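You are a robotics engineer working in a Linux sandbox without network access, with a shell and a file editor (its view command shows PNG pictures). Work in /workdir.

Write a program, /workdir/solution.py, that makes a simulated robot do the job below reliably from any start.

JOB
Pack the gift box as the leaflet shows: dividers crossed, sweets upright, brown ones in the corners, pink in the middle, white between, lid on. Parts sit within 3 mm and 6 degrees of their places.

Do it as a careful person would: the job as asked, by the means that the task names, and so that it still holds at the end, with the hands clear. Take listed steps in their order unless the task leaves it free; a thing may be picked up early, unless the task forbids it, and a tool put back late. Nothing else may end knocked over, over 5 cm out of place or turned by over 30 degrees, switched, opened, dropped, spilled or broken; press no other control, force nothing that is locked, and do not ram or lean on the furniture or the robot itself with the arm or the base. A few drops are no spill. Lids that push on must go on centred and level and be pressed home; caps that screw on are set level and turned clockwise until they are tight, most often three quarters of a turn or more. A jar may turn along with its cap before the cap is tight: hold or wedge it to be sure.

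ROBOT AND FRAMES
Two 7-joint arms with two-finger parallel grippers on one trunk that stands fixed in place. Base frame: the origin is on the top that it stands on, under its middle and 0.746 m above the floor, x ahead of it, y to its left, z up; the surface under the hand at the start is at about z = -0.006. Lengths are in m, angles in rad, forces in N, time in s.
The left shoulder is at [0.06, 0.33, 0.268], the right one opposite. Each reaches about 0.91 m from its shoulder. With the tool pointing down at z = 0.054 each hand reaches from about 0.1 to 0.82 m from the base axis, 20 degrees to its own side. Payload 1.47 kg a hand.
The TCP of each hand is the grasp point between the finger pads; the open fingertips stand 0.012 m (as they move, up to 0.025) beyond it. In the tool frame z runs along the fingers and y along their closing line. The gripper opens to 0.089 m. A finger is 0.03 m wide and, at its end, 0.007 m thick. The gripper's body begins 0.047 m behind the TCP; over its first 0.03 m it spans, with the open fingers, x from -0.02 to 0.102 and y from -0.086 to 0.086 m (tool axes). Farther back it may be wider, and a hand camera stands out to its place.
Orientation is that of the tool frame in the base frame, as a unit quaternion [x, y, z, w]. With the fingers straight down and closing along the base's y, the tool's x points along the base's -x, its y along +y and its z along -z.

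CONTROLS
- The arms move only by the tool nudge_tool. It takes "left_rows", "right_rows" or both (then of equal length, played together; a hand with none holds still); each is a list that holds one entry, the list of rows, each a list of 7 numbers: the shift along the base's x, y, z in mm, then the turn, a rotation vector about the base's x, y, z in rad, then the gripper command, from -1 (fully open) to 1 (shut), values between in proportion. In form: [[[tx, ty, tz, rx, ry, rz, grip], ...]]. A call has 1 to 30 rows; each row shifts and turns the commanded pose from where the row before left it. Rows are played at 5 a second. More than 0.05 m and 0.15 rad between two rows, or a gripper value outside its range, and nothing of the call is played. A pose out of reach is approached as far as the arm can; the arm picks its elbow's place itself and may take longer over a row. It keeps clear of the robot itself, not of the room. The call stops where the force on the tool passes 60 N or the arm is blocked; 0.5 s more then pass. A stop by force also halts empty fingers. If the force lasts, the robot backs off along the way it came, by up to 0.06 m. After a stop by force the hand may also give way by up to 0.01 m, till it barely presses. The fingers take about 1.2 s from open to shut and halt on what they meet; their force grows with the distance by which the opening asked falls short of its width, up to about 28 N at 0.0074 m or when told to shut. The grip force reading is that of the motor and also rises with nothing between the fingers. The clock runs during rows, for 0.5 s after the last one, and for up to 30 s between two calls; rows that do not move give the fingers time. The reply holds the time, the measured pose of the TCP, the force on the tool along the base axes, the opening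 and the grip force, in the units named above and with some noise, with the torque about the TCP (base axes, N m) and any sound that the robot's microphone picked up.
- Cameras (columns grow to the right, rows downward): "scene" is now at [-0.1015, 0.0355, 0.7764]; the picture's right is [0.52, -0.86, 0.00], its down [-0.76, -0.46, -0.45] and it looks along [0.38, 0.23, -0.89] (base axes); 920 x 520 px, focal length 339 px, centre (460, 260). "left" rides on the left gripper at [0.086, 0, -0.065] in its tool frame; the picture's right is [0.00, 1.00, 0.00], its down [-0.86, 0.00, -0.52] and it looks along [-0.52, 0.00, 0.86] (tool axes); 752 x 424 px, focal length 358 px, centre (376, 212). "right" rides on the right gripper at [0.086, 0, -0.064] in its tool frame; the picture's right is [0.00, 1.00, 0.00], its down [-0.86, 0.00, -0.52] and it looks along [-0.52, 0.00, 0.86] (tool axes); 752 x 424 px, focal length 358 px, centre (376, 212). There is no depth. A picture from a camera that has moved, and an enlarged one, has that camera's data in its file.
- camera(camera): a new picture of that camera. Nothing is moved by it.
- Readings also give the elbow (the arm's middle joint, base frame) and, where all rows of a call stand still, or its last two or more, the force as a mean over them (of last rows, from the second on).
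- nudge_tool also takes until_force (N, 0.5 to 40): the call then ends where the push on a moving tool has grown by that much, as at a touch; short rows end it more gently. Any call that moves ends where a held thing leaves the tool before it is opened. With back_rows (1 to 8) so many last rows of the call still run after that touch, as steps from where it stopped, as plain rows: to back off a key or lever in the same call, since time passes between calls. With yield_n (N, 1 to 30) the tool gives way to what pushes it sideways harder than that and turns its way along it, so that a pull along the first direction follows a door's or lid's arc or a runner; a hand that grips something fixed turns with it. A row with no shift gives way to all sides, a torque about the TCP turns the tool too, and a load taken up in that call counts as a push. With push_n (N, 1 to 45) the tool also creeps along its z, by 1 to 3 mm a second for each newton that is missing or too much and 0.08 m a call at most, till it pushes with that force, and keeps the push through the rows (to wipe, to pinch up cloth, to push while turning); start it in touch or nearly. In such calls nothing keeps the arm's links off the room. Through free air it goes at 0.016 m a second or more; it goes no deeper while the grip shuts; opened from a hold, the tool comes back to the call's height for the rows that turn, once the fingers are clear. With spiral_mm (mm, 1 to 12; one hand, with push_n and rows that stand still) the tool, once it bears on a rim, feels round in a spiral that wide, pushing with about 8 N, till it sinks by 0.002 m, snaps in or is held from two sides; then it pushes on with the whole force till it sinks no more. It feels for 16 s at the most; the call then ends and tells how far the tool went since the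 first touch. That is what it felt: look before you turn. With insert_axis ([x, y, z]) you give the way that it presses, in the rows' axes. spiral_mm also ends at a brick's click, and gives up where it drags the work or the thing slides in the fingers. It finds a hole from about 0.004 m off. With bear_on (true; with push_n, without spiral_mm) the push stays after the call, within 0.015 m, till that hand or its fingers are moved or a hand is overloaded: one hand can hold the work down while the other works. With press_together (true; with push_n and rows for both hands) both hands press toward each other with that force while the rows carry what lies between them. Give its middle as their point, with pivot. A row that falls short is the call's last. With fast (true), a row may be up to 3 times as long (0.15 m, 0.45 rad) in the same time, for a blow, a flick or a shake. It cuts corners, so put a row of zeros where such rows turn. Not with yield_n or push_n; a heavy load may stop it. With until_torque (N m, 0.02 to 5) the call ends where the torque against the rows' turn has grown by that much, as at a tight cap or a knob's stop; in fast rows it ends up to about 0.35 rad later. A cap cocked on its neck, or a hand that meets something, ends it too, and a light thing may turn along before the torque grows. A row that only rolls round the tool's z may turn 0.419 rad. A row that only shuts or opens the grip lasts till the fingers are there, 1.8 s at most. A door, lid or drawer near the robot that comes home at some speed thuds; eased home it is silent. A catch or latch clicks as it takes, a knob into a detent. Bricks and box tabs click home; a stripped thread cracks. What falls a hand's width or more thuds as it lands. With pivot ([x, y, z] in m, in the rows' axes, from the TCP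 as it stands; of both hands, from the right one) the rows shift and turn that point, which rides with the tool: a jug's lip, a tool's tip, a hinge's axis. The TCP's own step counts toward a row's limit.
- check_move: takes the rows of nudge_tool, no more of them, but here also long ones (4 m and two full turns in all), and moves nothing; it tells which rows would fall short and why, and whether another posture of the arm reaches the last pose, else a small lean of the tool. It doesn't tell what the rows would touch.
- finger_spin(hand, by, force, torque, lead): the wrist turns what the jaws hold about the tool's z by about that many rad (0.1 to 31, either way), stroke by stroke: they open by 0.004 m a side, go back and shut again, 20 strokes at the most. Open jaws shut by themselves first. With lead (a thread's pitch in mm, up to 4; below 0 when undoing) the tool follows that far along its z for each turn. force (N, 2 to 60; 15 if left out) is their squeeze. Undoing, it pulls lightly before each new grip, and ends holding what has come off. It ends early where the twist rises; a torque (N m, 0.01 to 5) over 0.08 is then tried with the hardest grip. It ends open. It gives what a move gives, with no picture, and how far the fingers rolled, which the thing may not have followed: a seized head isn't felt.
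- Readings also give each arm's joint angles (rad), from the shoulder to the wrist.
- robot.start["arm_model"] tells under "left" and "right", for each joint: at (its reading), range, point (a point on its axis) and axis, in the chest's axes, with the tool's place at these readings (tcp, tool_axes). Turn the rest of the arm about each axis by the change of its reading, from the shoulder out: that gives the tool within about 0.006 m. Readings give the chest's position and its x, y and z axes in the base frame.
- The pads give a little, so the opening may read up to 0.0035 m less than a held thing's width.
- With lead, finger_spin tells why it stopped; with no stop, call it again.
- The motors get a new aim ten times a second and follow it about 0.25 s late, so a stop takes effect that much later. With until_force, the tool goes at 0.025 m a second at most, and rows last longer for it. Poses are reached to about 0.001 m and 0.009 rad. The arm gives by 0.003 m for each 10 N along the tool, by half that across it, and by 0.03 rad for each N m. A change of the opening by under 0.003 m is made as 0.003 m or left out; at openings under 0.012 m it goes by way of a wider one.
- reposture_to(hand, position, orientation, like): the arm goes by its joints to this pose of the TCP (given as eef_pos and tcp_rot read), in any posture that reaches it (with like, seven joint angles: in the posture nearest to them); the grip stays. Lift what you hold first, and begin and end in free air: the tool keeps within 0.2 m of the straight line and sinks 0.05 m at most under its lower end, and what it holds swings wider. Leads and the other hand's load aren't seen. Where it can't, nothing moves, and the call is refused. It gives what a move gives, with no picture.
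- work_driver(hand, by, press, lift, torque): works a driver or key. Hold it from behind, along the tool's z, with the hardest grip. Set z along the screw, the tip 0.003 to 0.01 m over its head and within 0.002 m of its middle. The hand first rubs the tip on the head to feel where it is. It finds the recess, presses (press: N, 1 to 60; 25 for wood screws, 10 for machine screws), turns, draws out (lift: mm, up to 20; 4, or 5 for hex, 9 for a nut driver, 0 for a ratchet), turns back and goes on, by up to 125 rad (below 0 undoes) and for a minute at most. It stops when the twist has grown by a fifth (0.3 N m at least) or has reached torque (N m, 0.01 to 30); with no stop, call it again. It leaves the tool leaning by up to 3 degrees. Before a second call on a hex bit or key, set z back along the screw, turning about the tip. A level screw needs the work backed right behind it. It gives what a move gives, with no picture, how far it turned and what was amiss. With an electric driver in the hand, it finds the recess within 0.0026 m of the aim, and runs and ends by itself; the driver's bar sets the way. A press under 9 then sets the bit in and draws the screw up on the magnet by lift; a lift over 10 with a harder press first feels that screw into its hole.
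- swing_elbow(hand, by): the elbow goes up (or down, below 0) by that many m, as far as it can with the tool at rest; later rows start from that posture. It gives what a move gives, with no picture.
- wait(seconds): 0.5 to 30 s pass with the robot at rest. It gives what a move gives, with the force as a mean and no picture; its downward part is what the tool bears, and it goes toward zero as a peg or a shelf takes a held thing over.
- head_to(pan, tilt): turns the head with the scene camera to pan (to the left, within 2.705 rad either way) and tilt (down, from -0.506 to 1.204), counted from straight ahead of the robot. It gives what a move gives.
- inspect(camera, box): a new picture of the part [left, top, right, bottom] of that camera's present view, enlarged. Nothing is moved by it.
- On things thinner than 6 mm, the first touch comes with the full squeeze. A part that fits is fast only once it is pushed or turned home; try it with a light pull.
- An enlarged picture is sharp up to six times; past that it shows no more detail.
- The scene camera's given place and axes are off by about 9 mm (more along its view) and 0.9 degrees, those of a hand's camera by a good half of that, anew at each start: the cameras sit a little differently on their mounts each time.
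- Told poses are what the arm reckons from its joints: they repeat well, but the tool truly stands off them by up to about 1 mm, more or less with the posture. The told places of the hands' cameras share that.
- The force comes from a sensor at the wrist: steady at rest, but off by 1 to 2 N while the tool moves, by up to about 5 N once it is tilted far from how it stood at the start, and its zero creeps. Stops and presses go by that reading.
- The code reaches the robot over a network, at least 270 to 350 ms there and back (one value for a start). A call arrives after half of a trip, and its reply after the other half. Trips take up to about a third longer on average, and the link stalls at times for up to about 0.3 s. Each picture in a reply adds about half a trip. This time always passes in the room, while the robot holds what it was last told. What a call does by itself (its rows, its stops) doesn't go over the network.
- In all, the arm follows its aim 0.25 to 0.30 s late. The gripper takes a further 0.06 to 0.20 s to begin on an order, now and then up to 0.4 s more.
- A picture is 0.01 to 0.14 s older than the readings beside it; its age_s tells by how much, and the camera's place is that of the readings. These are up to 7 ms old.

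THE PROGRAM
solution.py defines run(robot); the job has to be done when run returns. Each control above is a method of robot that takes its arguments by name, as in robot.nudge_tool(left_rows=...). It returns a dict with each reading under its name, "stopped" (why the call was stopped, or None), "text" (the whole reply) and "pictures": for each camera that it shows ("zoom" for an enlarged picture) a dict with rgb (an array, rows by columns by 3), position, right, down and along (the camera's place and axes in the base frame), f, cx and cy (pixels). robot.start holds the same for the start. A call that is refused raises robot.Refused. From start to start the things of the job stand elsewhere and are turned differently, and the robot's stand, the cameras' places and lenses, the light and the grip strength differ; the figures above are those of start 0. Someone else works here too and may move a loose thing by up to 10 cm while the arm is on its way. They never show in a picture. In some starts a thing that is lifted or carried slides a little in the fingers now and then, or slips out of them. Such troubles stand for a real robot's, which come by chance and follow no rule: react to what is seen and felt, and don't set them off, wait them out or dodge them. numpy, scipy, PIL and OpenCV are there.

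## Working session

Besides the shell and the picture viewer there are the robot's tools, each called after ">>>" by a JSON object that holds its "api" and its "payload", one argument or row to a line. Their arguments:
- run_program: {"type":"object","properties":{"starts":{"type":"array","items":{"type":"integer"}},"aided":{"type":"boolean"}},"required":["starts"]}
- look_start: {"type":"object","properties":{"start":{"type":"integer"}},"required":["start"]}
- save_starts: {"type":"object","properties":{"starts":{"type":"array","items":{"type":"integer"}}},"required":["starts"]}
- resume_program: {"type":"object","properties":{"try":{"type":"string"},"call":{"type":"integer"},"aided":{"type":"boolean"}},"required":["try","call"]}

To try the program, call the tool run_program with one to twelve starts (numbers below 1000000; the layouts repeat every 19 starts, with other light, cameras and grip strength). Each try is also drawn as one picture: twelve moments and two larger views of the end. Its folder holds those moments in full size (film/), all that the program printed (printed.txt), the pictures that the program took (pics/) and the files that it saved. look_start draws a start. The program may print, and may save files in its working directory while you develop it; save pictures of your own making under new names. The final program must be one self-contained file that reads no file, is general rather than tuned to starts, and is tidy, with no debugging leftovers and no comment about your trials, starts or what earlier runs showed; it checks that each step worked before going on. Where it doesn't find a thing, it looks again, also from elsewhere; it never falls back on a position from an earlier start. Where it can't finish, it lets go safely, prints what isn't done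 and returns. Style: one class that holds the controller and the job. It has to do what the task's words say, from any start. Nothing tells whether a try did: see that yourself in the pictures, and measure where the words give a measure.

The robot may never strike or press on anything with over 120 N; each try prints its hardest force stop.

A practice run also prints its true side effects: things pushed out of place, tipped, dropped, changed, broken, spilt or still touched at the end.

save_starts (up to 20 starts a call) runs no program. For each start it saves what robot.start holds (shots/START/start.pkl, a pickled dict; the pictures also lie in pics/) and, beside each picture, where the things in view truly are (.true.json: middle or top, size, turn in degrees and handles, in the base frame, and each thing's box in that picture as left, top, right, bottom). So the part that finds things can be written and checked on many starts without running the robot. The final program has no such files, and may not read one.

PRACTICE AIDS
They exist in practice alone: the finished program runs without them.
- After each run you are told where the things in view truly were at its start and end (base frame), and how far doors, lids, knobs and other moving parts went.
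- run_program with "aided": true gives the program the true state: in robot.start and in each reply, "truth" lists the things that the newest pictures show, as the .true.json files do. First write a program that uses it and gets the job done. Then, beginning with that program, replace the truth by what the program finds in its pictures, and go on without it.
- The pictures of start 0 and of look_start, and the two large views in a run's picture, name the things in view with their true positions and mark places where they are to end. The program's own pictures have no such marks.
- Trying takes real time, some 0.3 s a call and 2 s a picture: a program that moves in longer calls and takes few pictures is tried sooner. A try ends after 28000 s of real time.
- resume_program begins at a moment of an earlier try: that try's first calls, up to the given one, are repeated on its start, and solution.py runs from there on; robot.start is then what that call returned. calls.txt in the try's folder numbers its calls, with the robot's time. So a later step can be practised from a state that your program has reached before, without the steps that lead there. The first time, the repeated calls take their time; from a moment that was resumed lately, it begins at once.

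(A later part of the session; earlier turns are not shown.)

View /workdir/runs/068_start22/film.png

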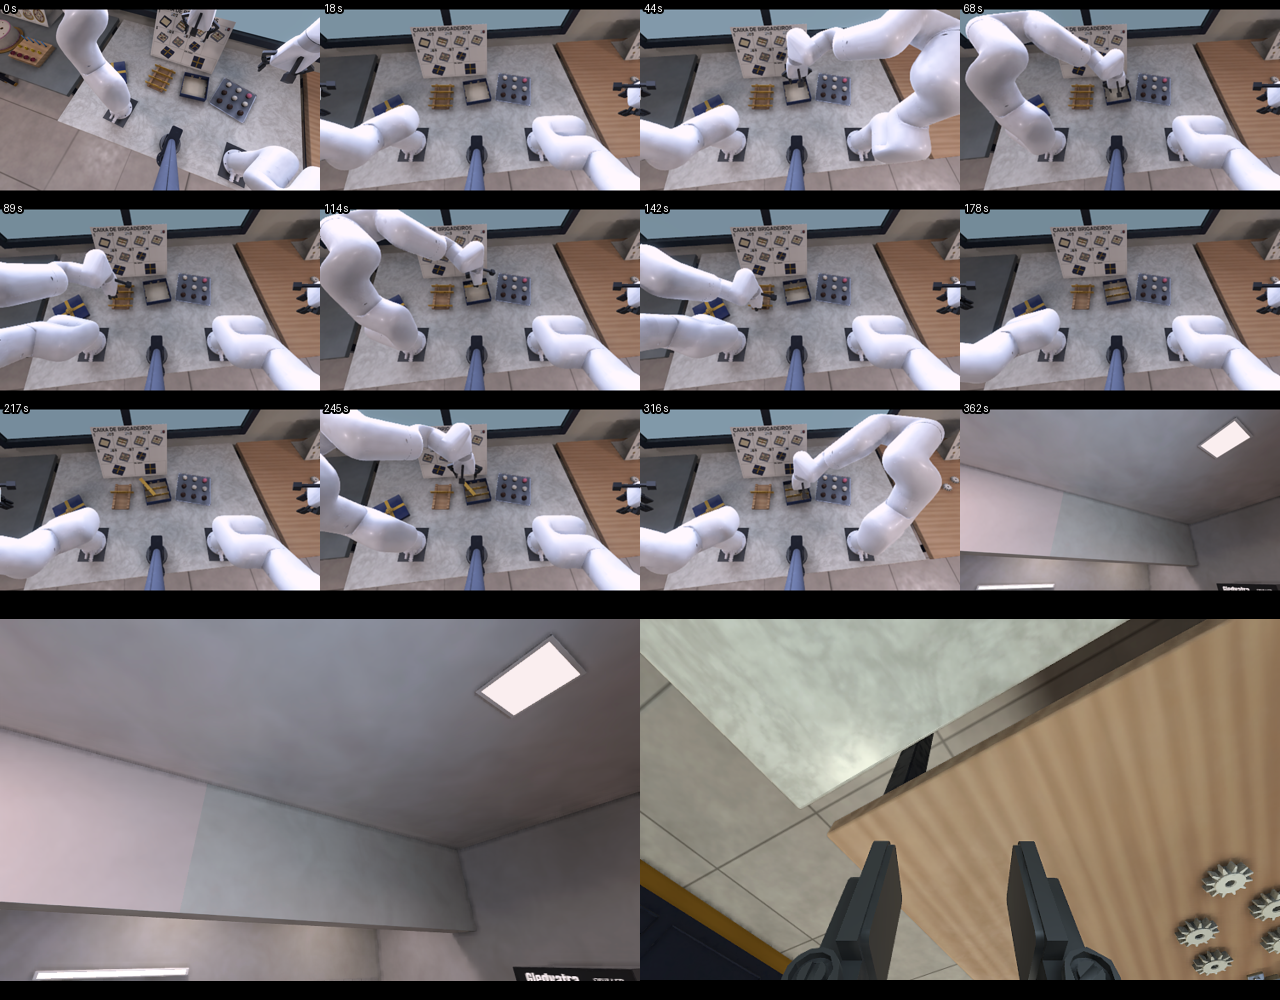

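>>> {"api": "run_program", "payload": {
  "starts": [20,28,32,37,15,17],
  "aided": true
}}

```text
start 20: the program ran to its end; ended at 948 s after 499 calls; force stops 0; side effects: none; picture: runs/069_start20/film.png
truly, at the start (base frame, m): 
truly, at the end (base frame, m): gift box middle [0.365, 0.044, 0.016], turned -4.0 degrees; gold divider middle [0.389, 0.042, 0.011], turned -95.0 degrees; gold divider middle [0.367, 0.068, 0.011], turned 175.0 degrees; gold divider middle [0.363, 0.02, 0.011], turned 176.0 degrees; gift box lid middle [0.364, 0.043, 0.04], turned 86.0 degrees; spiked wheel middle [0.334, -0.941, 0.003], turned -21.0 degrees
RESULT trouble pack_divider [2] call 203 the fingers met something
RESULT trouble pack_divider [2] call 221 the fingers met something
RESULT trouble pack_divider [2] call 243 the fingers closed on nothing
RESULT trouble put_lid [] call 417 the fingers closed on nothing

start 28: the program ran to its end; ended at 1336 s after 628 calls; force stops 0; side effects: none; picture: runs/069_start28/film.png
truly, at the start (base frame, m): 
truly, at the end (base frame, m): gift box middle [0.31, 0.02, 0.013], turned -74.0 degrees; gold divider middle [0.287, 0.014, 0.008], turned -74.0 degrees; gold divider middle [0.333, 0.027, 0.008], turned 106.0 degrees; gold divider middle [0.304, 0.044, 0.008], turned -164.0 degrees; gold divider middle [0.317, -0.003, 0.008], turned 16.0 degrees; chocolate sweet middle [0.245, -0.144, 0.013], turned 133.0 degrees; chocolate sweet middle [0.308, -0.157, 0.013], turned -86.0 degrees; coconut sweet middle [0.37, -0.171, 0.013], turned 55.0 degrees; coconut sweet middle [0.357, -0.233, 0.013], turned 102.0 degrees; gift box lid middle [0.31, 0.02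, 0.038], turned -74.0 degrees; spiked wheel middle [0.309, -0.961, 0.0], turned -23.0 degrees
RESULT trouble pack_divider [0] call 70 the fingers met something
RESULT trouble pack_divider [1] call 166 row 1 steps farther than a row can; nothing moved
RESULT trouble pack_divider [1] call 197 row 1 steps farther than a row can; nothing moved
RESULT trouble pack_divider [1] call 225 row 1 steps farther than a row can; nothing moved
RESULT trouble pack_divider [1] call 255 row 1 steps farther than a row can; nothing moved
RESULT trouble pack_divider [1] call 281 the fingers met something
RESULT trouble put_lid [] call 574 it slipped out of the fingers

start 32: the program ran to its end; ended at 884 s after 424 calls; force stops 0; side effects: none; picture: runs/069_start32/film.png
truly, at the start (base frame, m): 
truly, at the end (base frame, m): gift box middle [0.387, -0.033, 0.015], turned 97.0 degrees; gold divider middle [0.363, -0.035, 0.01], turned -83.0 degrees; gold divider middle [0.411, -0.03, 0.01], turned -83.0 degrees; gold divider middle [0.384, -0.009, 0.01], turned 7.0 degrees; gold divider middle [0.389, -0.056, 0.01], turned -173.0 degrees; chocolate sweet middle [0.312, -0.211, 0.015], turned 153.0 degrees; chocolate sweet middle [0.375, -0.202, 0.015], turned -66.0 degrees; coconut sweet middle [0.384, -0.266, 0.015], turned -19.0 degrees; coconut sweet middle [0.439, -0.194, 0.015], turned 75.0 degrees; coconut sweet middle [0.447, -0.257, 0.015], turned 122.0 degrees; gift box lid middle [0.386, -0.033, 0.04], turned -173.0 degrees

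start 37: the program ran to its end; ended at 2448 s after 1417 calls; force stops 0; side effects: none; picture: runs/069_start37/film.png
truly, at the start (base frame, m): 
truly, at the end (base frame, m): gift box middle [0.385, 0.05, 0.019], turned -76.0 degrees; gold divider middle [0.361, 0.045, 0.014], turned -76.0 degrees; gold divider middle [0.407, 0.057, 0.014], turned -76.0 degrees; gold divider middle [0.378, 0.074, 0.014], turned -166.0 degrees; gold divider middle [0.389, 0.027, 0.014], turned -166.0 degrees; chocolate sweet middle [0.244, -0.112, 0.018], turned 122.0 degrees; chocolate sweet middle [0.303, -0.137, 0.018], turned -97.0 degrees; gift box lid middle [0.402, 0.195, 0.041], turned -24.0 degrees; spiked wheel middle [0.216, -0.918, 0.006], turned -27.0 degrees
RESULT trouble pack_divider [1] call 218 it does not go into its guides
RESULT trouble put_lid [] call 575 it does not go home
RESULT trouble put_lid [] call 699 it does not go home
RESULT trouble put_lid [] call 816 it does not go home
RESULT trouble put_lid [] call 929 it does not go home
RESULT trouble put_lid [] call 1052 it does not go home
RESULT trouble put_lid [] call 1161 it does not go home
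RESULT trouble put_lid [] call 1281 it does not go home
RESULT trouble put_lid [] call 1405 it does not go home
Not done: lid (it does not go home)

start 15: the program ran to its end; ended at 705 s after 251 calls; force stops 0; side effects: none; picture: runs/069_start15/film.png
truly, at the start (base frame, m): gift box middle [0.285, 0.039, 0.012], turned -84.0 degrees; gold divider middle [0.147, 0.204, 0.009], turned -77.0 degrees; gold divider middle [0.191, 0.214, 0.009], turned -77.0 degrees; gold divider middle [0.235, 0.224, 0.009], turned -77.0 degrees; gold divider middle [0.279, 0.234, 0.009], turned -77.0 degrees; chocolate sweet middle [0.239, -0.139, 0.012], turned 132.0 degrees; chocolate sweet middle [0.225, -0.201, 0.012], turned 179.0 degrees; chocolate sweet middle [0.21, -0.263, 0.012], turned -134.0 degrees; chocolate sweet middle [0.301, -0.153, 0.012], turned -87.0 degrees; coconut sweet middle [0.287, -0.216, 0.012], turned -40.0 degrees; coconut sweet middle [0.272, -0.278, 0.012], turned 7.0 degrees; coconut sweet middle [0.364, -0.168, 0.012], turned 54.0 degrees; coconut sweet middle [0.349, -0.23, 0.012], turned 101.0 degrees; strawberry sweet middle [0.335, -0.292, 0.012], turned 148.0 degrees; gift box lid middle [0.284, 0.431, 0.013], turned 86.0 degrees; leaflet middle [0.559, 0.15, 0.125], turned -75.0 degrees
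truly, at the end (base frame, m): gift box middle [0.285, 0.039, 0.012], turned -84.0 degrees; gold divider middle [0.309, 0.042, 0.007], turned -84.0 degrees; gold divider middle [0.254, 0.172, 0.027], turned -80.0 degrees; gold divider middle [0.235, 0.224, 0.009], turned -77.0 degrees; gold divider middle [0.279, 0.234, 0.009], turned -77.0 degrees; chocolate sweet middle [0.239, -0.139, 0.012], turned 132.0 degrees; chocolate sweet middle [0.225, -0.201, 0.012], turned 179.0 degrees; chocolate sweet middle [0.21, -0.263, 0.012], turned -134.0 degrees; chocolate sweet middle [0.301, -0.153, 0.012], turned -87.0 degrees; coconut sweet middle [0.287, -0.216, 0.012], turned -40.0 degrees; coconut sweet middle [0.272, -0.278, 0.012], turned 7.0 degrees; coconut sweet middle [0.364, -0.168, 0.012], turned 54.0 degrees; coconut sweet middle [0.349, -0.23, 0.012], turned 101.0 degrees; strawberry sweet middle [0.335, -0.292, 0.012], turned 148.0 degrees; gift box lid middle [0.284, 0.431, 0.013], turned 86.0 degrees
RESULT trouble pack_divider [0] call 70 the fingers closed on nothing
RESULT trouble pack_divider [1] call 151 it is not where it was seen
RESULT trouble pack_divider [1] call 159 it is not where it was seen
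RESULT trouble pack_divider [1] call 174 it is not where it was seen
RESULT trouble pack_divider [1] call 182 it is not where it was seen
RESULT trouble pack_divider [1] call 203 it is not where it was seen
RESULT trouble pack_divider [1] call 211 it is not where it was seen
RESULT trouble pack_divider [1] call 219 it is not where it was seen
RESULT trouble pack_divider [1] call 237 it is not where it was seen
RESULT trouble pack_divider [1] call 245 it is not where it was seen
RESULT trouble pack_divider [1] call 248 it is not where it was seen
Not done: divider 2 (it is not where it was seen)

start 17: the program ran to its end; ended at 863 s after 415 calls; force stops 0; side effects: none; picture: runs/069_start17/film.png
truly, at the start (base frame, m): gift box middle [0.231, 0.05, 0.013], turned -80.0 degrees; gold divider middle [0.171, 0.214, 0.01], turned -61.0 degrees; gold divider middle [0.21, 0.236, 0.01], turned -61.0 degrees; gold divider middle [0.249, 0.258, 0.01], turned -61.0 degrees; gold divider middle [0.288, 0.28, 0.01], turned -61.0 degrees; chocolate sweet middle [0.237, -0.123, 0.012], turned 130.0 degrees; chocolate sweet middle [0.221, -0.184, 0.012], turned 177.0 degrees; chocolate sweet middle [0.204, -0.246, 0.012], turned -136.0 degrees; chocolate sweet middle [0.299, -0.139, 0.012], turned -89.0 degrees; coconut sweet middle [0.282, -0.201, 0.012], turned -42.0 degrees; coconut sweet middle [0.266, -0.263, 0.012], turned 5.0 degrees; coconut sweet middle [0.361, -0.156, 0.012], turned 52.0 degrees; coconut sweet middle [0.344, -0.218, 0.012], turned 99.0 degrees; strawberry sweet middle [0.328, -0.279, 0.012], turned 146.0 degrees; gift box lid middle [0.384, 0.512, 0.013], turned -8.0 degrees; steel sweet tray middle [0.282,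 -0.201, -0.003], turned -105.0 degrees
truly, at the end (base frame, m): gift box middle [0.231, 0.05, 0.013], turned -79.0 degrees; gold divider middle [0.208, 0.046, 0.008], turned -79.0 degrees; gold divider middle [0.255, 0.054, 0.008], turned -79.0 degrees; gold divider middle [0.227, 0.074, 0.008], turned -170.0 degrees; gold divider middle [0.236, 0.026, 0.008], turned -169.0 degrees; chocolate sweet middle [0.237, -0.123, 0.012], turned 130.0 degrees; chocolate sweet middle [0.221, -0.184, 0.012], turned 177.0 degrees; chocolate sweet middle [0.299, -0.139, 0.012], turned -89.0 degrees; coconut sweet middle [0.282, -0.201, 0.012], turned -42.0 degrees; coconut sweet middle [0.361, -0.156, 0.012], turned 52.0 degrees; coconut sweet middle [0.344, -0.218, 0.012], turned 99.0 degrees; gift box lid middle [0.23, 0.05, 0.037], turned -169.0 degrees; spiked wheel middle [0.307, -0.955, 0.0], turned -18.0 degrees
RESULT trouble pack_divider [3] call 264 the fingers met something
```

```bash
cd /workdir && wc -l dev/vision.py dev/job.py && cat dev/build.sh
```

```text
  738 dev/vision.py
  872 dev/job.py
 1610 total
#!/bin/sh
# build.sh [extra files...]: vision + job + extras -> solution.py
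cd /workdir && cat dev/vision.py dev/job.py "$@" > solution.py && python -m py_compile solution.py && rm -rf __pycache__ && wc -l solution.py
```

```bash
cd /workdir && sed -n 1,420p dev/job.py
```

```text
# ---------------------------------------------------------------- the robot and the job

SIDE = {"left": 1, "right": -1}
OTHER = {"left": "right", "right": "left"}
SHOULDER = {"left": np.array([0.06, 0.33]), "right": np.array([0.06, -0.33])}
OPEN = 88.8 * MM
# A hand's pose is that of its nearly shut fingertips: z up the fingers, the camera toward -x.
FINGER = 24.8 * MM
TRAVEL_HEIGHT = 75 * MM
ATTEMPTS = 10

# The first two dividers have their slots up, the other two cross them.
SLOTS = ([pose_of(way * CELL / 2, 0, BOX_FLOOR + DIVIDER_HALF[2], QUARTER) for way in (1, -1)]
         + [pose_of(0, way * CELL / 2, BOX_FLOOR + DIVIDER_HALF[2]) for way in (-1, 1)])
CELLS = {(0, 0): "pink",
         (0, 1): "white", (1, 0): "white", (-1, 0): "white", (0, -1): "white",
         (1, 1): "brown", (-1, 1): "brown", (1, -1): "brown", (-1, -1): "brown"}
# Grips are (cost, the hand's pose in the thing's frame). Those on a divider fit between the crossing ones.
FACE_GRIPS = [(abs(along) * 50 + abs(lean) * 8,
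               pose_of(along, 0, (8 * abs(lean) if along else 20 * abs(lean) - 7) * MM, pitch=lean))
              for along in (0, -CELL, CELL) for lean in (0, -0.25, 0.25, 0.5)]
EDGE_GRIPS = [(step, pose_of((15 * step - 60) * MM, 0, -6 * MM)) for step in range(5)]
BOW_GRIPS = [(abs(lean) * 8 + yaw * 2, pose_of(z=LID_TOP + (2 + 15 * abs(lean)) * MM, yaw=yaw, pitch=lean))
             for yaw in (0, np.pi / 4) for lean in (0, -0.25, 0.25)]
DIVIDERS_TOP = BOX_FLOOR + 2 * DIVIDER_HALF[2]
# The fingers are too thick for a cell, so they stay just over the dividers.
OVER_DIVIDERS = DIVIDERS_TOP + 1.5 * MM
# How far below its middle an upright sweet and a fallen one are held.
CUP_DEPTH, BALL_DEPTH = 11.5 * MM, 5.5 * MM
# The openings that hold a sweet, guide it and draw it by its top, and how far off its place it may be left.
FIRM = SimpleNamespace(hold=27 * MM, guide=24.5 * MM, draw=21 * MM, slack=1.6 * MM)
SOFT = SimpleNamespace(hold=25.2 * MM, guide=25.5 * MM, draw=25.5 * MM, slack=2 * MM)
HANDLING = {"pink": SOFT, "white": FIRM, "brown": FIRM}
OUT_OF_CORNER = 9 * MM
MOST_LEAN = 0.87
MOST_SLIDE = 19 * MM
LID_DEPTH = 16 * MM
NUDGES = [np.array(way) * size * MM for size in (0.7, 1.5)
          for way in ((0, 0), (0, 1), (0, -1), (1, 0), (-1, 0), (1, 1), (-1, -1), (1, -1), (-1, 1))]


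def need(condition, trouble):
    if not condition:
        raise RuntimeError(trouble)


def place_in(cell):
    """A sweet's pose in the box, with x pointing outward."""
    return pose_of(cell[0] * CELL, cell[1] * CELL, BOX_FLOOR + FOOT_BELOW, np.arctan2(cell[1], cell[0]))


def lid_is_home(pose, tolerance=2 * MM):
    """Whether a lid, given in the box's frame, is down on all four sides."""
    sides = placed(pose, np.array([[1, 0, 0], [-1, 0, 0], [0, 1, 0], [0, -1, 0]]) * LID_HALF)
    return abs(sides[:, 2] - BOX_TOP + LID_DEPTH).max() < tolerance


def alike(thing, turns):
    """The poses of a thing that looks alike in so many turns."""
    return [joined(thing, pose_of(yaw=2 * np.pi * turn / turns)) for turn in range(turns)]


def ways_round(thing, turns, grips, places, wide):
    """The ways to bring such a thing to one of some places in the box's frame, with the fingers this wide open."""
    return [SimpleNamespace(thing=pose, turns=turns, grip=grip, cost=cost, place=place, wide=wide)
            for pose, (cost, grip), place in product(alike(thing, turns), grips, places)]


def crowding(pose, opening, obstacles):
    """How far, in mm all told, some balls (x, y, z, radius) reach into the room that the fingers take."""
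    x, y, z = within(pose, obstacles[:, :3]).T / MM
    gaps = np.array([[abs(x) - half, abs(abs(y) - (opening / MM + thickness) / 2) - thickness / 2, start - z]
                     for half, thickness, start in ((15.5, 7, 0), (9, 14, 7.7))])
    return (obstacles[:, 3] / MM - np.linalg.norm(gaps.clip(0), axis=1)).clip(0).sum()


class BoxPacker:
    """Drives the robot through the leaflet's steps, checking each and repeating what failed."""

    def __init__(self, robot):
        self.robot = robot
        self.readings = dict(robot.start)
        self.jaw = dict.fromkeys(SIDE, OPEN)
        self.aim = {}
        for hand, side in SIDE.items():
            pose = self.hand_pose(hand)
            wound = self.bearing(hand, pose) + side * (np.pi + self.readings[hand + "_joint angles"][6])
            pose[3] = wound + wrapped(pose[3] - wound)
            self.aim[hand] = pose
        self.parked = set()
        self.lens = {}
        self.searches = {}
        self.table = -5 * MM
        self.box = None
        self.box_lost = True
        self.load = None
        self.dividers_in = 0
        self.rack_place = None
        self.height_error = {}
        self.packed = set()
        self.in_doubt = None
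        self.vacated = []
        self.bumps = []
        self.lid_lifted = False
        self.lid_on = False
        self.spilt = False

    # ------------------------------------------------------------ moving

    def hand_pose(self, hand):
        turn = Rotation.from_quat(self.readings[hand + "_tcp_rot"]) * Rotation.from_euler("Y", np.pi)
        return np.r_[self.readings[hand + "_eef_pos"] - turn.apply([0, 0, FINGER]), turn.as_euler("ZYX")]

    def opening(self, hand):
        return self.readings[hand + "_opening"]

    def grips(self, hand):
        return self.readings[hand + "_grasp_force"] > 0.8 and self.opening(hand) > 1 * MM

    @staticmethod
    def bearing(hand, pose):
        return np.arctan2(pose[1] - SHOULDER[hand][1], pose[0] - SHOULDER[hand][0])

    def twist(self, hand, pose):
        """How far the wrist is from one end of its range, which spans nearly a full turn."""
        return SIDE[hand] * (pose[3] - self.bearing(hand, pose)) % (2 * np.pi)

    def unwound(self, hand, pose):
        """The same pose, with its yaw counted so that the wrist stays in its range on the way."""
        return np.r_[pose[:3], self.bearing(hand, pose) + SIDE[hand] * self.twist(hand, pose), pose[4:]]

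    def grip_command(self, hand):
        return float(np.clip(1 - 2 * self.jaw[hand] / OPEN, -1, 1))

    def rows(self, hand, start, goal, stride, turn=0.14):
        """Rows that lead from one pose to another, straight but for bows round the trunk and the arms' feet."""
        def path(count):
            poses = np.linspace(start, goal, count + 1)
            gone = np.linspace(0, apart(start, goal), count + 1)
            for centre, room in ((SHOULDER[OTHER[hand]], 0.22), (np.zeros(2), 0.26), (SHOULDER[hand], 0.28)):
                radii = np.linalg.norm(poses[:, :2] - centre, axis=1)
                least = np.minimum(radii[0] + 10 * gone ** 2, radii[-1] + 10 * gone[::-1] ** 2).clip(0, room)
                poses[:, :2] += unit(poses[:, :2] - centre) * (least - radii).clip(0)[:, None]
            return poses

        length = 40 * np.linalg.norm(np.diff(path(40)[:, :3], axis=0), axis=1).max()
        poses = path(int(max(length / stride, np.linalg.norm(goal[3:] - start[3:]) / turn)) + 1)
        turns = Rotation.from_euler("ZYX", poses[:, 3:])
        shifts = np.diff(poses[:, :3] + turns.apply([0, 0, FINGER]), axis=0) / MM
        steps = np.c_[shifts, (turns[1:] * turns[:-1].inv()).as_rotvec()]
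        return [step + [self.grip_command(hand)] for step in steps.tolist()]

    def play(self, hand, rows, rest=2, **options):
        """Plays the rows and `rest` still ones. Returns why they were stopped, or ''."""
        rows = rows + [[0.0] * 6 + [self.grip_command(hand)]] * rest
        for first in range(0, len(rows), 30):
            self.readings.update(self.robot.nudge_tool(**{hand + "_rows": [rows[first:first + 30]]}, **options))
            if self.readings["stopped"]:
                return self.readings["stopped"]
        return ""

    def drive(self, hand, goal, stride, unwind=False, **options):
        """Moves a hand toward a pose, starting over where the arm fell short. True if it got there."""
        self.parked.discard(hand)
        for _ in range(3):
            start = self.aim[hand]
            goal = np.r_[goal[:3], start[3] + wrapped(goal[3] - start[3]), goal[4:]]
            goal = self.unwound(hand, goal) if unwind else goal
            stopped = self.play(hand, self.rows(hand, start, goal, stride), **options)
            pose = self.hand_pose(hand)
            miss = joined(inverse(goal), pose)
            if not stopped and abs(miss[:3]).max() < 2 * MM and abs(miss[3:]).max() < 0.02:
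                self.aim[hand] = goal
                return True
            self.aim[hand] = self.unwound(hand, pose)
            if "left the tool" in stopped:
                self.play(hand, [])
                need(self.load is None or self.grips(hand), "it slipped out of the fingers")
            elif stopped or np.linalg.norm(self.readings[hand + "_ft_force"]) > 8:
                break
        return False

    def move(self, hand, goal, stride=0.035, **options):
        need(self.drive(hand, goal, stride, **options), "the hand did not get where it should")

    def feel(self, hand, goal, force=3.0):
        """Moves slowly toward a pose. True if the hand touched something on the way."""
        return not self.drive(hand, goal, 2 * MM, until_force=force)

    def settle(self, hand, goal):
        """Moves to a pose and corrects what the arm lands beside it."""
        self.move(hand, goal, stride=0.015)
        for _ in range(3):
            error = self.hand_pose(hand)[:3] - goal[:3]
            if abs(error).max() < 0.45 * MM:
                break
            self.aim[hand] = self.aim[hand] + pose_of(*(0.7 * error))
            self.move(hand, goal)

    def set_jaw(self, hand, opening):
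        self.jaw[hand] = opening
        if self.play(hand, [], rest=3):
            self.play(hand, [], rest=3)
            self.aim[hand] = self.unwound(hand, self.hand_pose(hand))

    def rise(self, hand, height=TRAVEL_HEIGHT):
        missing = self.table + height - self.aim[hand][2]
        if missing > 2 * MM:
            self.move(hand, raised(self.aim[hand], missing), stride=0.012)

    def travel(self, hand, goal, roughly=False):
        """Goes to or over a pose, above the things on the table and with the other arm out of the way."""
        self.park(OTHER[hand])
        height = TRAVEL_HEIGHT + BOX_TOP * self.lid_lifted
        self.rise(hand, height)
        over = raised(goal, max(0.0, self.table + height - goal[2]))
        need(self.drive(hand, over, 0.035, unwind=True) or roughly, "the hand did not get where it should")

    def park(self, hand):
        if hand not in self.parked:
            side = SIDE[hand]
            self.drive(hand, raised(self.aim[hand], max(0.0, 0.125 - self.aim[hand][2])), 0.015)
            if not self.drive(hand, pose_of(0.18, side * 0.64, 0.2, side * 2.0), 0.035, unwind=True):
                self.untangle(hand)
                raise RuntimeError("the arm did not get out of the way")
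            self.parked.add(hand)

    def untangle(self, hand):
        """Brings an arm back to the posture that it began in."""
        start = self.robot.start
        self.readings.update(self.robot.reposture_to(
            hand=hand, position=list(start[hand + "_eef_pos"]), orientation=list(start[hand + "_tcp_rot"]),
            like=list(start[hand + "_joint angles"])))
        self.aim[hand] = self.unwound(hand, self.hand_pose(hand))

    # ------------------------------------------------------------ planning

    def can_reach(self, hand, poses):
        self.park(OTHER[hand])
        route = [self.aim[hand]]
        for pose in poses:
            pose = self.unwound(hand, pose)
            route += [raised(pose, 0.06), pose, raised(pose, 0.06)]
        rows = [row for leg in zip(route, route[1:]) for row in self.rows(hand, *leg, 0.15, 0.6)]
        return "every row is in reach" in self.robot.check_move(**{hand + "_rows": [rows]})["text"]

    def strain(self, hand, pose):
        """How awkward a pose is: near the wrist's stop or an arm's foot, far out, or facing the robot."""
        margin = np.pi - abs(self.twist(hand, pose) - np.pi)
        distance = apart(placed(pose, [0, 0, 0.15]), SHOULDER[hand])
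        if margin < 0.25 or not 0.15 < distance < 0.72:
            return np.inf
        return (ramp(margin, 0.7, 0.25) + distance + 2 * ramp(distance, 0.21, 0.15)
                + 8 * ramp(apart(pose, SHOULDER[OTHER[hand]]), 0.14, 0.09)
                + 0.2 * abs(wrapped(pose[3])) + 2 * ramp(abs(wrapped(pose[3])), 1.9, 2.8))

    def choose(self, ways, neighbours=(), roughly=False):
        """The easiest way that is in reach, with the hand for it."""
        obstacles, options = self.obstacles(neighbours), []
        for hand, way in product(SIDE, ways):
            poses = [joined(way.thing, way.grip), joined(self.box, way.place, way.grip)]
            cost = way.cost + sum(self.strain(hand, pose) for pose in poses)
            cost += 0.2 * abs(wrapped(poses[0][3] - poses[1][3])) + crowding(poses[0], way.wide, obstacles)
            cost += 0.3 if hand in self.parked else 0.1 * (abs(wrapped(poses[0][3] - self.aim[hand][3])) > 0.2)
            if cost < np.inf:
                options.append((cost, poses, SimpleNamespace(hand=hand, **vars(way))))
        need(options, "it is out of reach")
        best = min(options, key=lambda option: option[0])[2]
        options.sort(key=lambda option: option[0] + 3 * (option[2].hand != best.hand))
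        plan = next((plan for _, poses, plan in options[:80] if self.can_reach(plan.hand, poses)), None)
        need(plan or roughly, "it is out of reach")
        return plan or best

    def obstacles(self, sweets):
        """The box's rim and guides, what the fingers lately met and some sweets, as balls (x, y, z, radius)."""
        wall = np.array([[73.5, y, 38, 2.5] for y in range(-72, 73, 6)] + [[71, y, 27, 5] for y in (-24, 24)]) * MM
        walls = [np.c_[placed(self.box + pose_of(yaw=k * QUARTER), wall[:, :3]), wall[:, 3]] for k in range(4)]
        return np.vstack(walls + self.bumps + [[*pose[:3], CUP_RIM + 3 * MM] for pose in sweets])

    def square_to_box(self, hand):
        """The easiest yaw, in the box's frame, in which a hand stands square to the box."""
        return min((0, SIDE[hand] * QUARTER), key=lambda turn: self.strain(hand, self.box + pose_of(yaw=turn)))

    def in_box(self, pose):
        return abs(within(self.box, pose[:3])[:2]).max() < BOX_OUTER

    # ------------------------------------------------------------ looking

    def look(self, hand):
        picture = self.robot.camera(camera=hand)["pictures"][hand]
        view = make_view(picture, self.lens.get(hand, np.zeros(7)))
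        if hand in self.lens:
            hide_fingers(view, self.hand_pose(hand), self.opening(hand))
        return view

    def head_view(self, side):
        """An enlarged view of one half of the table, with the arms out of the way."""
        for hand in SIDE:
            self.park(hand)
        camera = self.robot.start["pictures"]["scene"]
        middle = np.array([camera["cx"] - SIDE[side] * 0.27 * camera["f"], camera["cy"]])
        half = np.array([0.42, 0.237]) * camera["f"]
        part = np.r_[middle - half, middle + half].astype(int).tolist()
        return make_view(self.robot.inspect(camera="scene", box=part)["pictures"]["zoom"], np.zeros(7))

    def sightings(self, side, search):
        """What a search finds in one view of the table after another: from the head, then from the hands."""
        hands = (side, OTHER[side])
        for hand in hands:
            yield from search(self.head_view(hand))
        for hand, y in product(hands, (0.24, 0.44, 0.04)):
            self.jaw[hand] = OPEN
            self.park(OTHER[hand])
            self.rise(hand, 0.13)
            self.travel(hand, pose_of(0.28, SIDE[hand] * y, 0.22, SIDE[hand] * QUARTER, 0.3))
            yield from search(self.look(hand))

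    def look_at(self, spot, height=TRAVEL_HEIGHT, twists=(2.4, 1.9)):
        """Brings a hand's camera over a spot. Returns the hand and its view."""
        hand = min(SIDE, key=lambda hand: abs(apart(spot, SHOULDER[hand]) - 0.42) + 0.1 * (hand in self.parked))
        first, second = (joined(pose_of(*spot[:2], self.table + height, self.bearing(hand, spot) + SIDE[hand] * twist),
                                pose_of(-15 * MM)) for twist in twists)
        self.jaw[hand] = OPEN
        self.travel(hand, first if self.can_reach(hand, [first]) else second, roughly=True)
        return hand, self.look(hand)

    def look_across(self, spot, height=TRAVEL_HEIGHT):
        """The same from another side."""
        return self.look_at(spot, height, (0.6, 3.9))

    def enlarged(self, hand, view, spot):
        half = (view.centre + 0.5) / 3
        middle = project(view, spot[:3]).clip(half, 5 * half)
        part = np.r_[middle - half, middle + half].astype(int).tolist()
        return balanced_like(view, make_view(self.robot.inspect(camera=hand, box=part)["pictures"]["zoom"], view.lens))

    def find(self, name, side, search):
        """The next sighting of a kind of thing. When the sightings run out, the search begins anew."""
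        found = next(self.searches[name], None) if name in self.searches else None
        if found is None:
            self.searches[name] = self.sightings(side, search)
            found = next(self.searches[name], None)
        need(found is not None, f"no {name} is to be seen")
        return found

    def squares(self, view, area, model):
        pose = find_square(view, area, self.table, model)
        return [] if pose is None else [pose]

    def note_box(self, pose):
        """Keeps the box's pose, with its sides numbered as before."""
        before = 0.0 if self.box is None else self.box[3]
        self.box = pose_of(*pose[:2], self.table, before + wrapped(pose[3] - before, QUARTER))

    def find_box(self):
        self.note_box(self.find("box", "left", lambda view: self.squares(view, TABLE_AREA, BOX)))
        self.box_lost = False

    def measure_box(self, view):
        """Updates the box's pose from a close view. False if the view does not show it."""
        guesses = [self.box] + self.squares(view, (*self.box[:2], 0.22), BOX)
        guesses = [pose_of(*guess[:2], self.table, guess[3]) for guess in guesses]
        pose, share = best_fit(view, BOX, guesses, [5 * MM, 5 * MM, 0.5 * MM, 0.05, 0, 0], 4 * MM)
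        if share > 0.35:
            self.note_box(pose)
            self.searches.pop("box", None)
        self.box_lost = share <= 0.35
        return not self.box_lost

    def calibrate(self, hand):
        """Finds how a hand's camera sits, from views of the empty box and of the fingers over its floor."""
        self.jaw[hand] = 60 * MM
        yaw, views, poses = self.square_to_box(hand), [], []
        for offset in ((0.02, 0.04, 0.15), (0, -0.025, 0.085)):
            self.travel(hand, joined(self.box, pose_of(yaw=yaw), pose_of(*offset)))
            views.append(self.look(hand))
            poses.append(find_square(views[-1], (*self.box[:2], 0.25), self.table, BOX))
            self.box_lost = poses[-1] is None
            need(not self.box_lost, "the box is not where it was seen")
            self.note_box(poses[-1])
        need(apart(*poses) < 8 * MM, "the box moved")
        inside = joined(self.box, pose_of(z=18 * MM, yaw=yaw))
        self.travel(hand, inside)
        need(not self.feel(hand, inside), "something is in the box")
        views.append(self.look(hand))
        fingers = joined(self.hand_pose(hand), pose_of(z=3.9 * MM))
        lens, box, agreed = fit_lens(views, poses[-1], fingers, self.opening(hand))
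        need(agreed, "the views of the box do not agree")
        self.lens[hand], self.table = lens, box[2]
        self.note_box(box)

    # ------------------------------------------------------------ picking and placing

    def approach(self, thing, search, ways, neighbours=()):
        """Hovers over a thing until a fresh look finds it right under the hand. Returns the plan for it."""
        for look in range(5):
            plan = self.choose(ways(thing), neighbours, roughly=look == 0)
            self.jaw[plan.hand] = plan.wide
            self.travel(plan.hand, joined(plan.thing, plan.grip), roughly=look == 0)
            found = search(self.look(plan.hand), thing[:2])
            need(found, "it is not where it was seen")
            thing = min(found, key=lambda pose: apart(pose, plan.thing))
            if look > 0 and apart(thing, plan.thing) < 3 * MM:
                plan.thing = min(alike(thing, plan.turns), key=lambda pose: abs(wrapped(pose[3] - plan.thing[3])))
                return plan
        raise RuntimeError("it does not keep still")

    def take(self, plan, clearance, opening, leeway=0.0):
        """Lowers the open fingers round a thing, feeling for the last stretch, closes them and lifts it."""
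        hand, goal = plan.hand, joined(plan.thing, plan.grip)
        self.settle(hand, raised(goal, clearance))
        touched = self.feel(hand, goal)
        tips = placed(self.hand_pose(hand), [[0, way * (plan.wide / 2 + 3 * MM), 0] for way in (-1, 1)])
        self.bumps += [[*tip, 3 * MM] for tip in tips]
        need(not touched or self.hand_pose(hand)[2] < goal[2] + leeway, "the fingers met something")
        if touched:
            self.drive(hand, raised(self.aim[hand], -1 * MM), 4 * MM)
        self.set_jaw(hand, opening)
```

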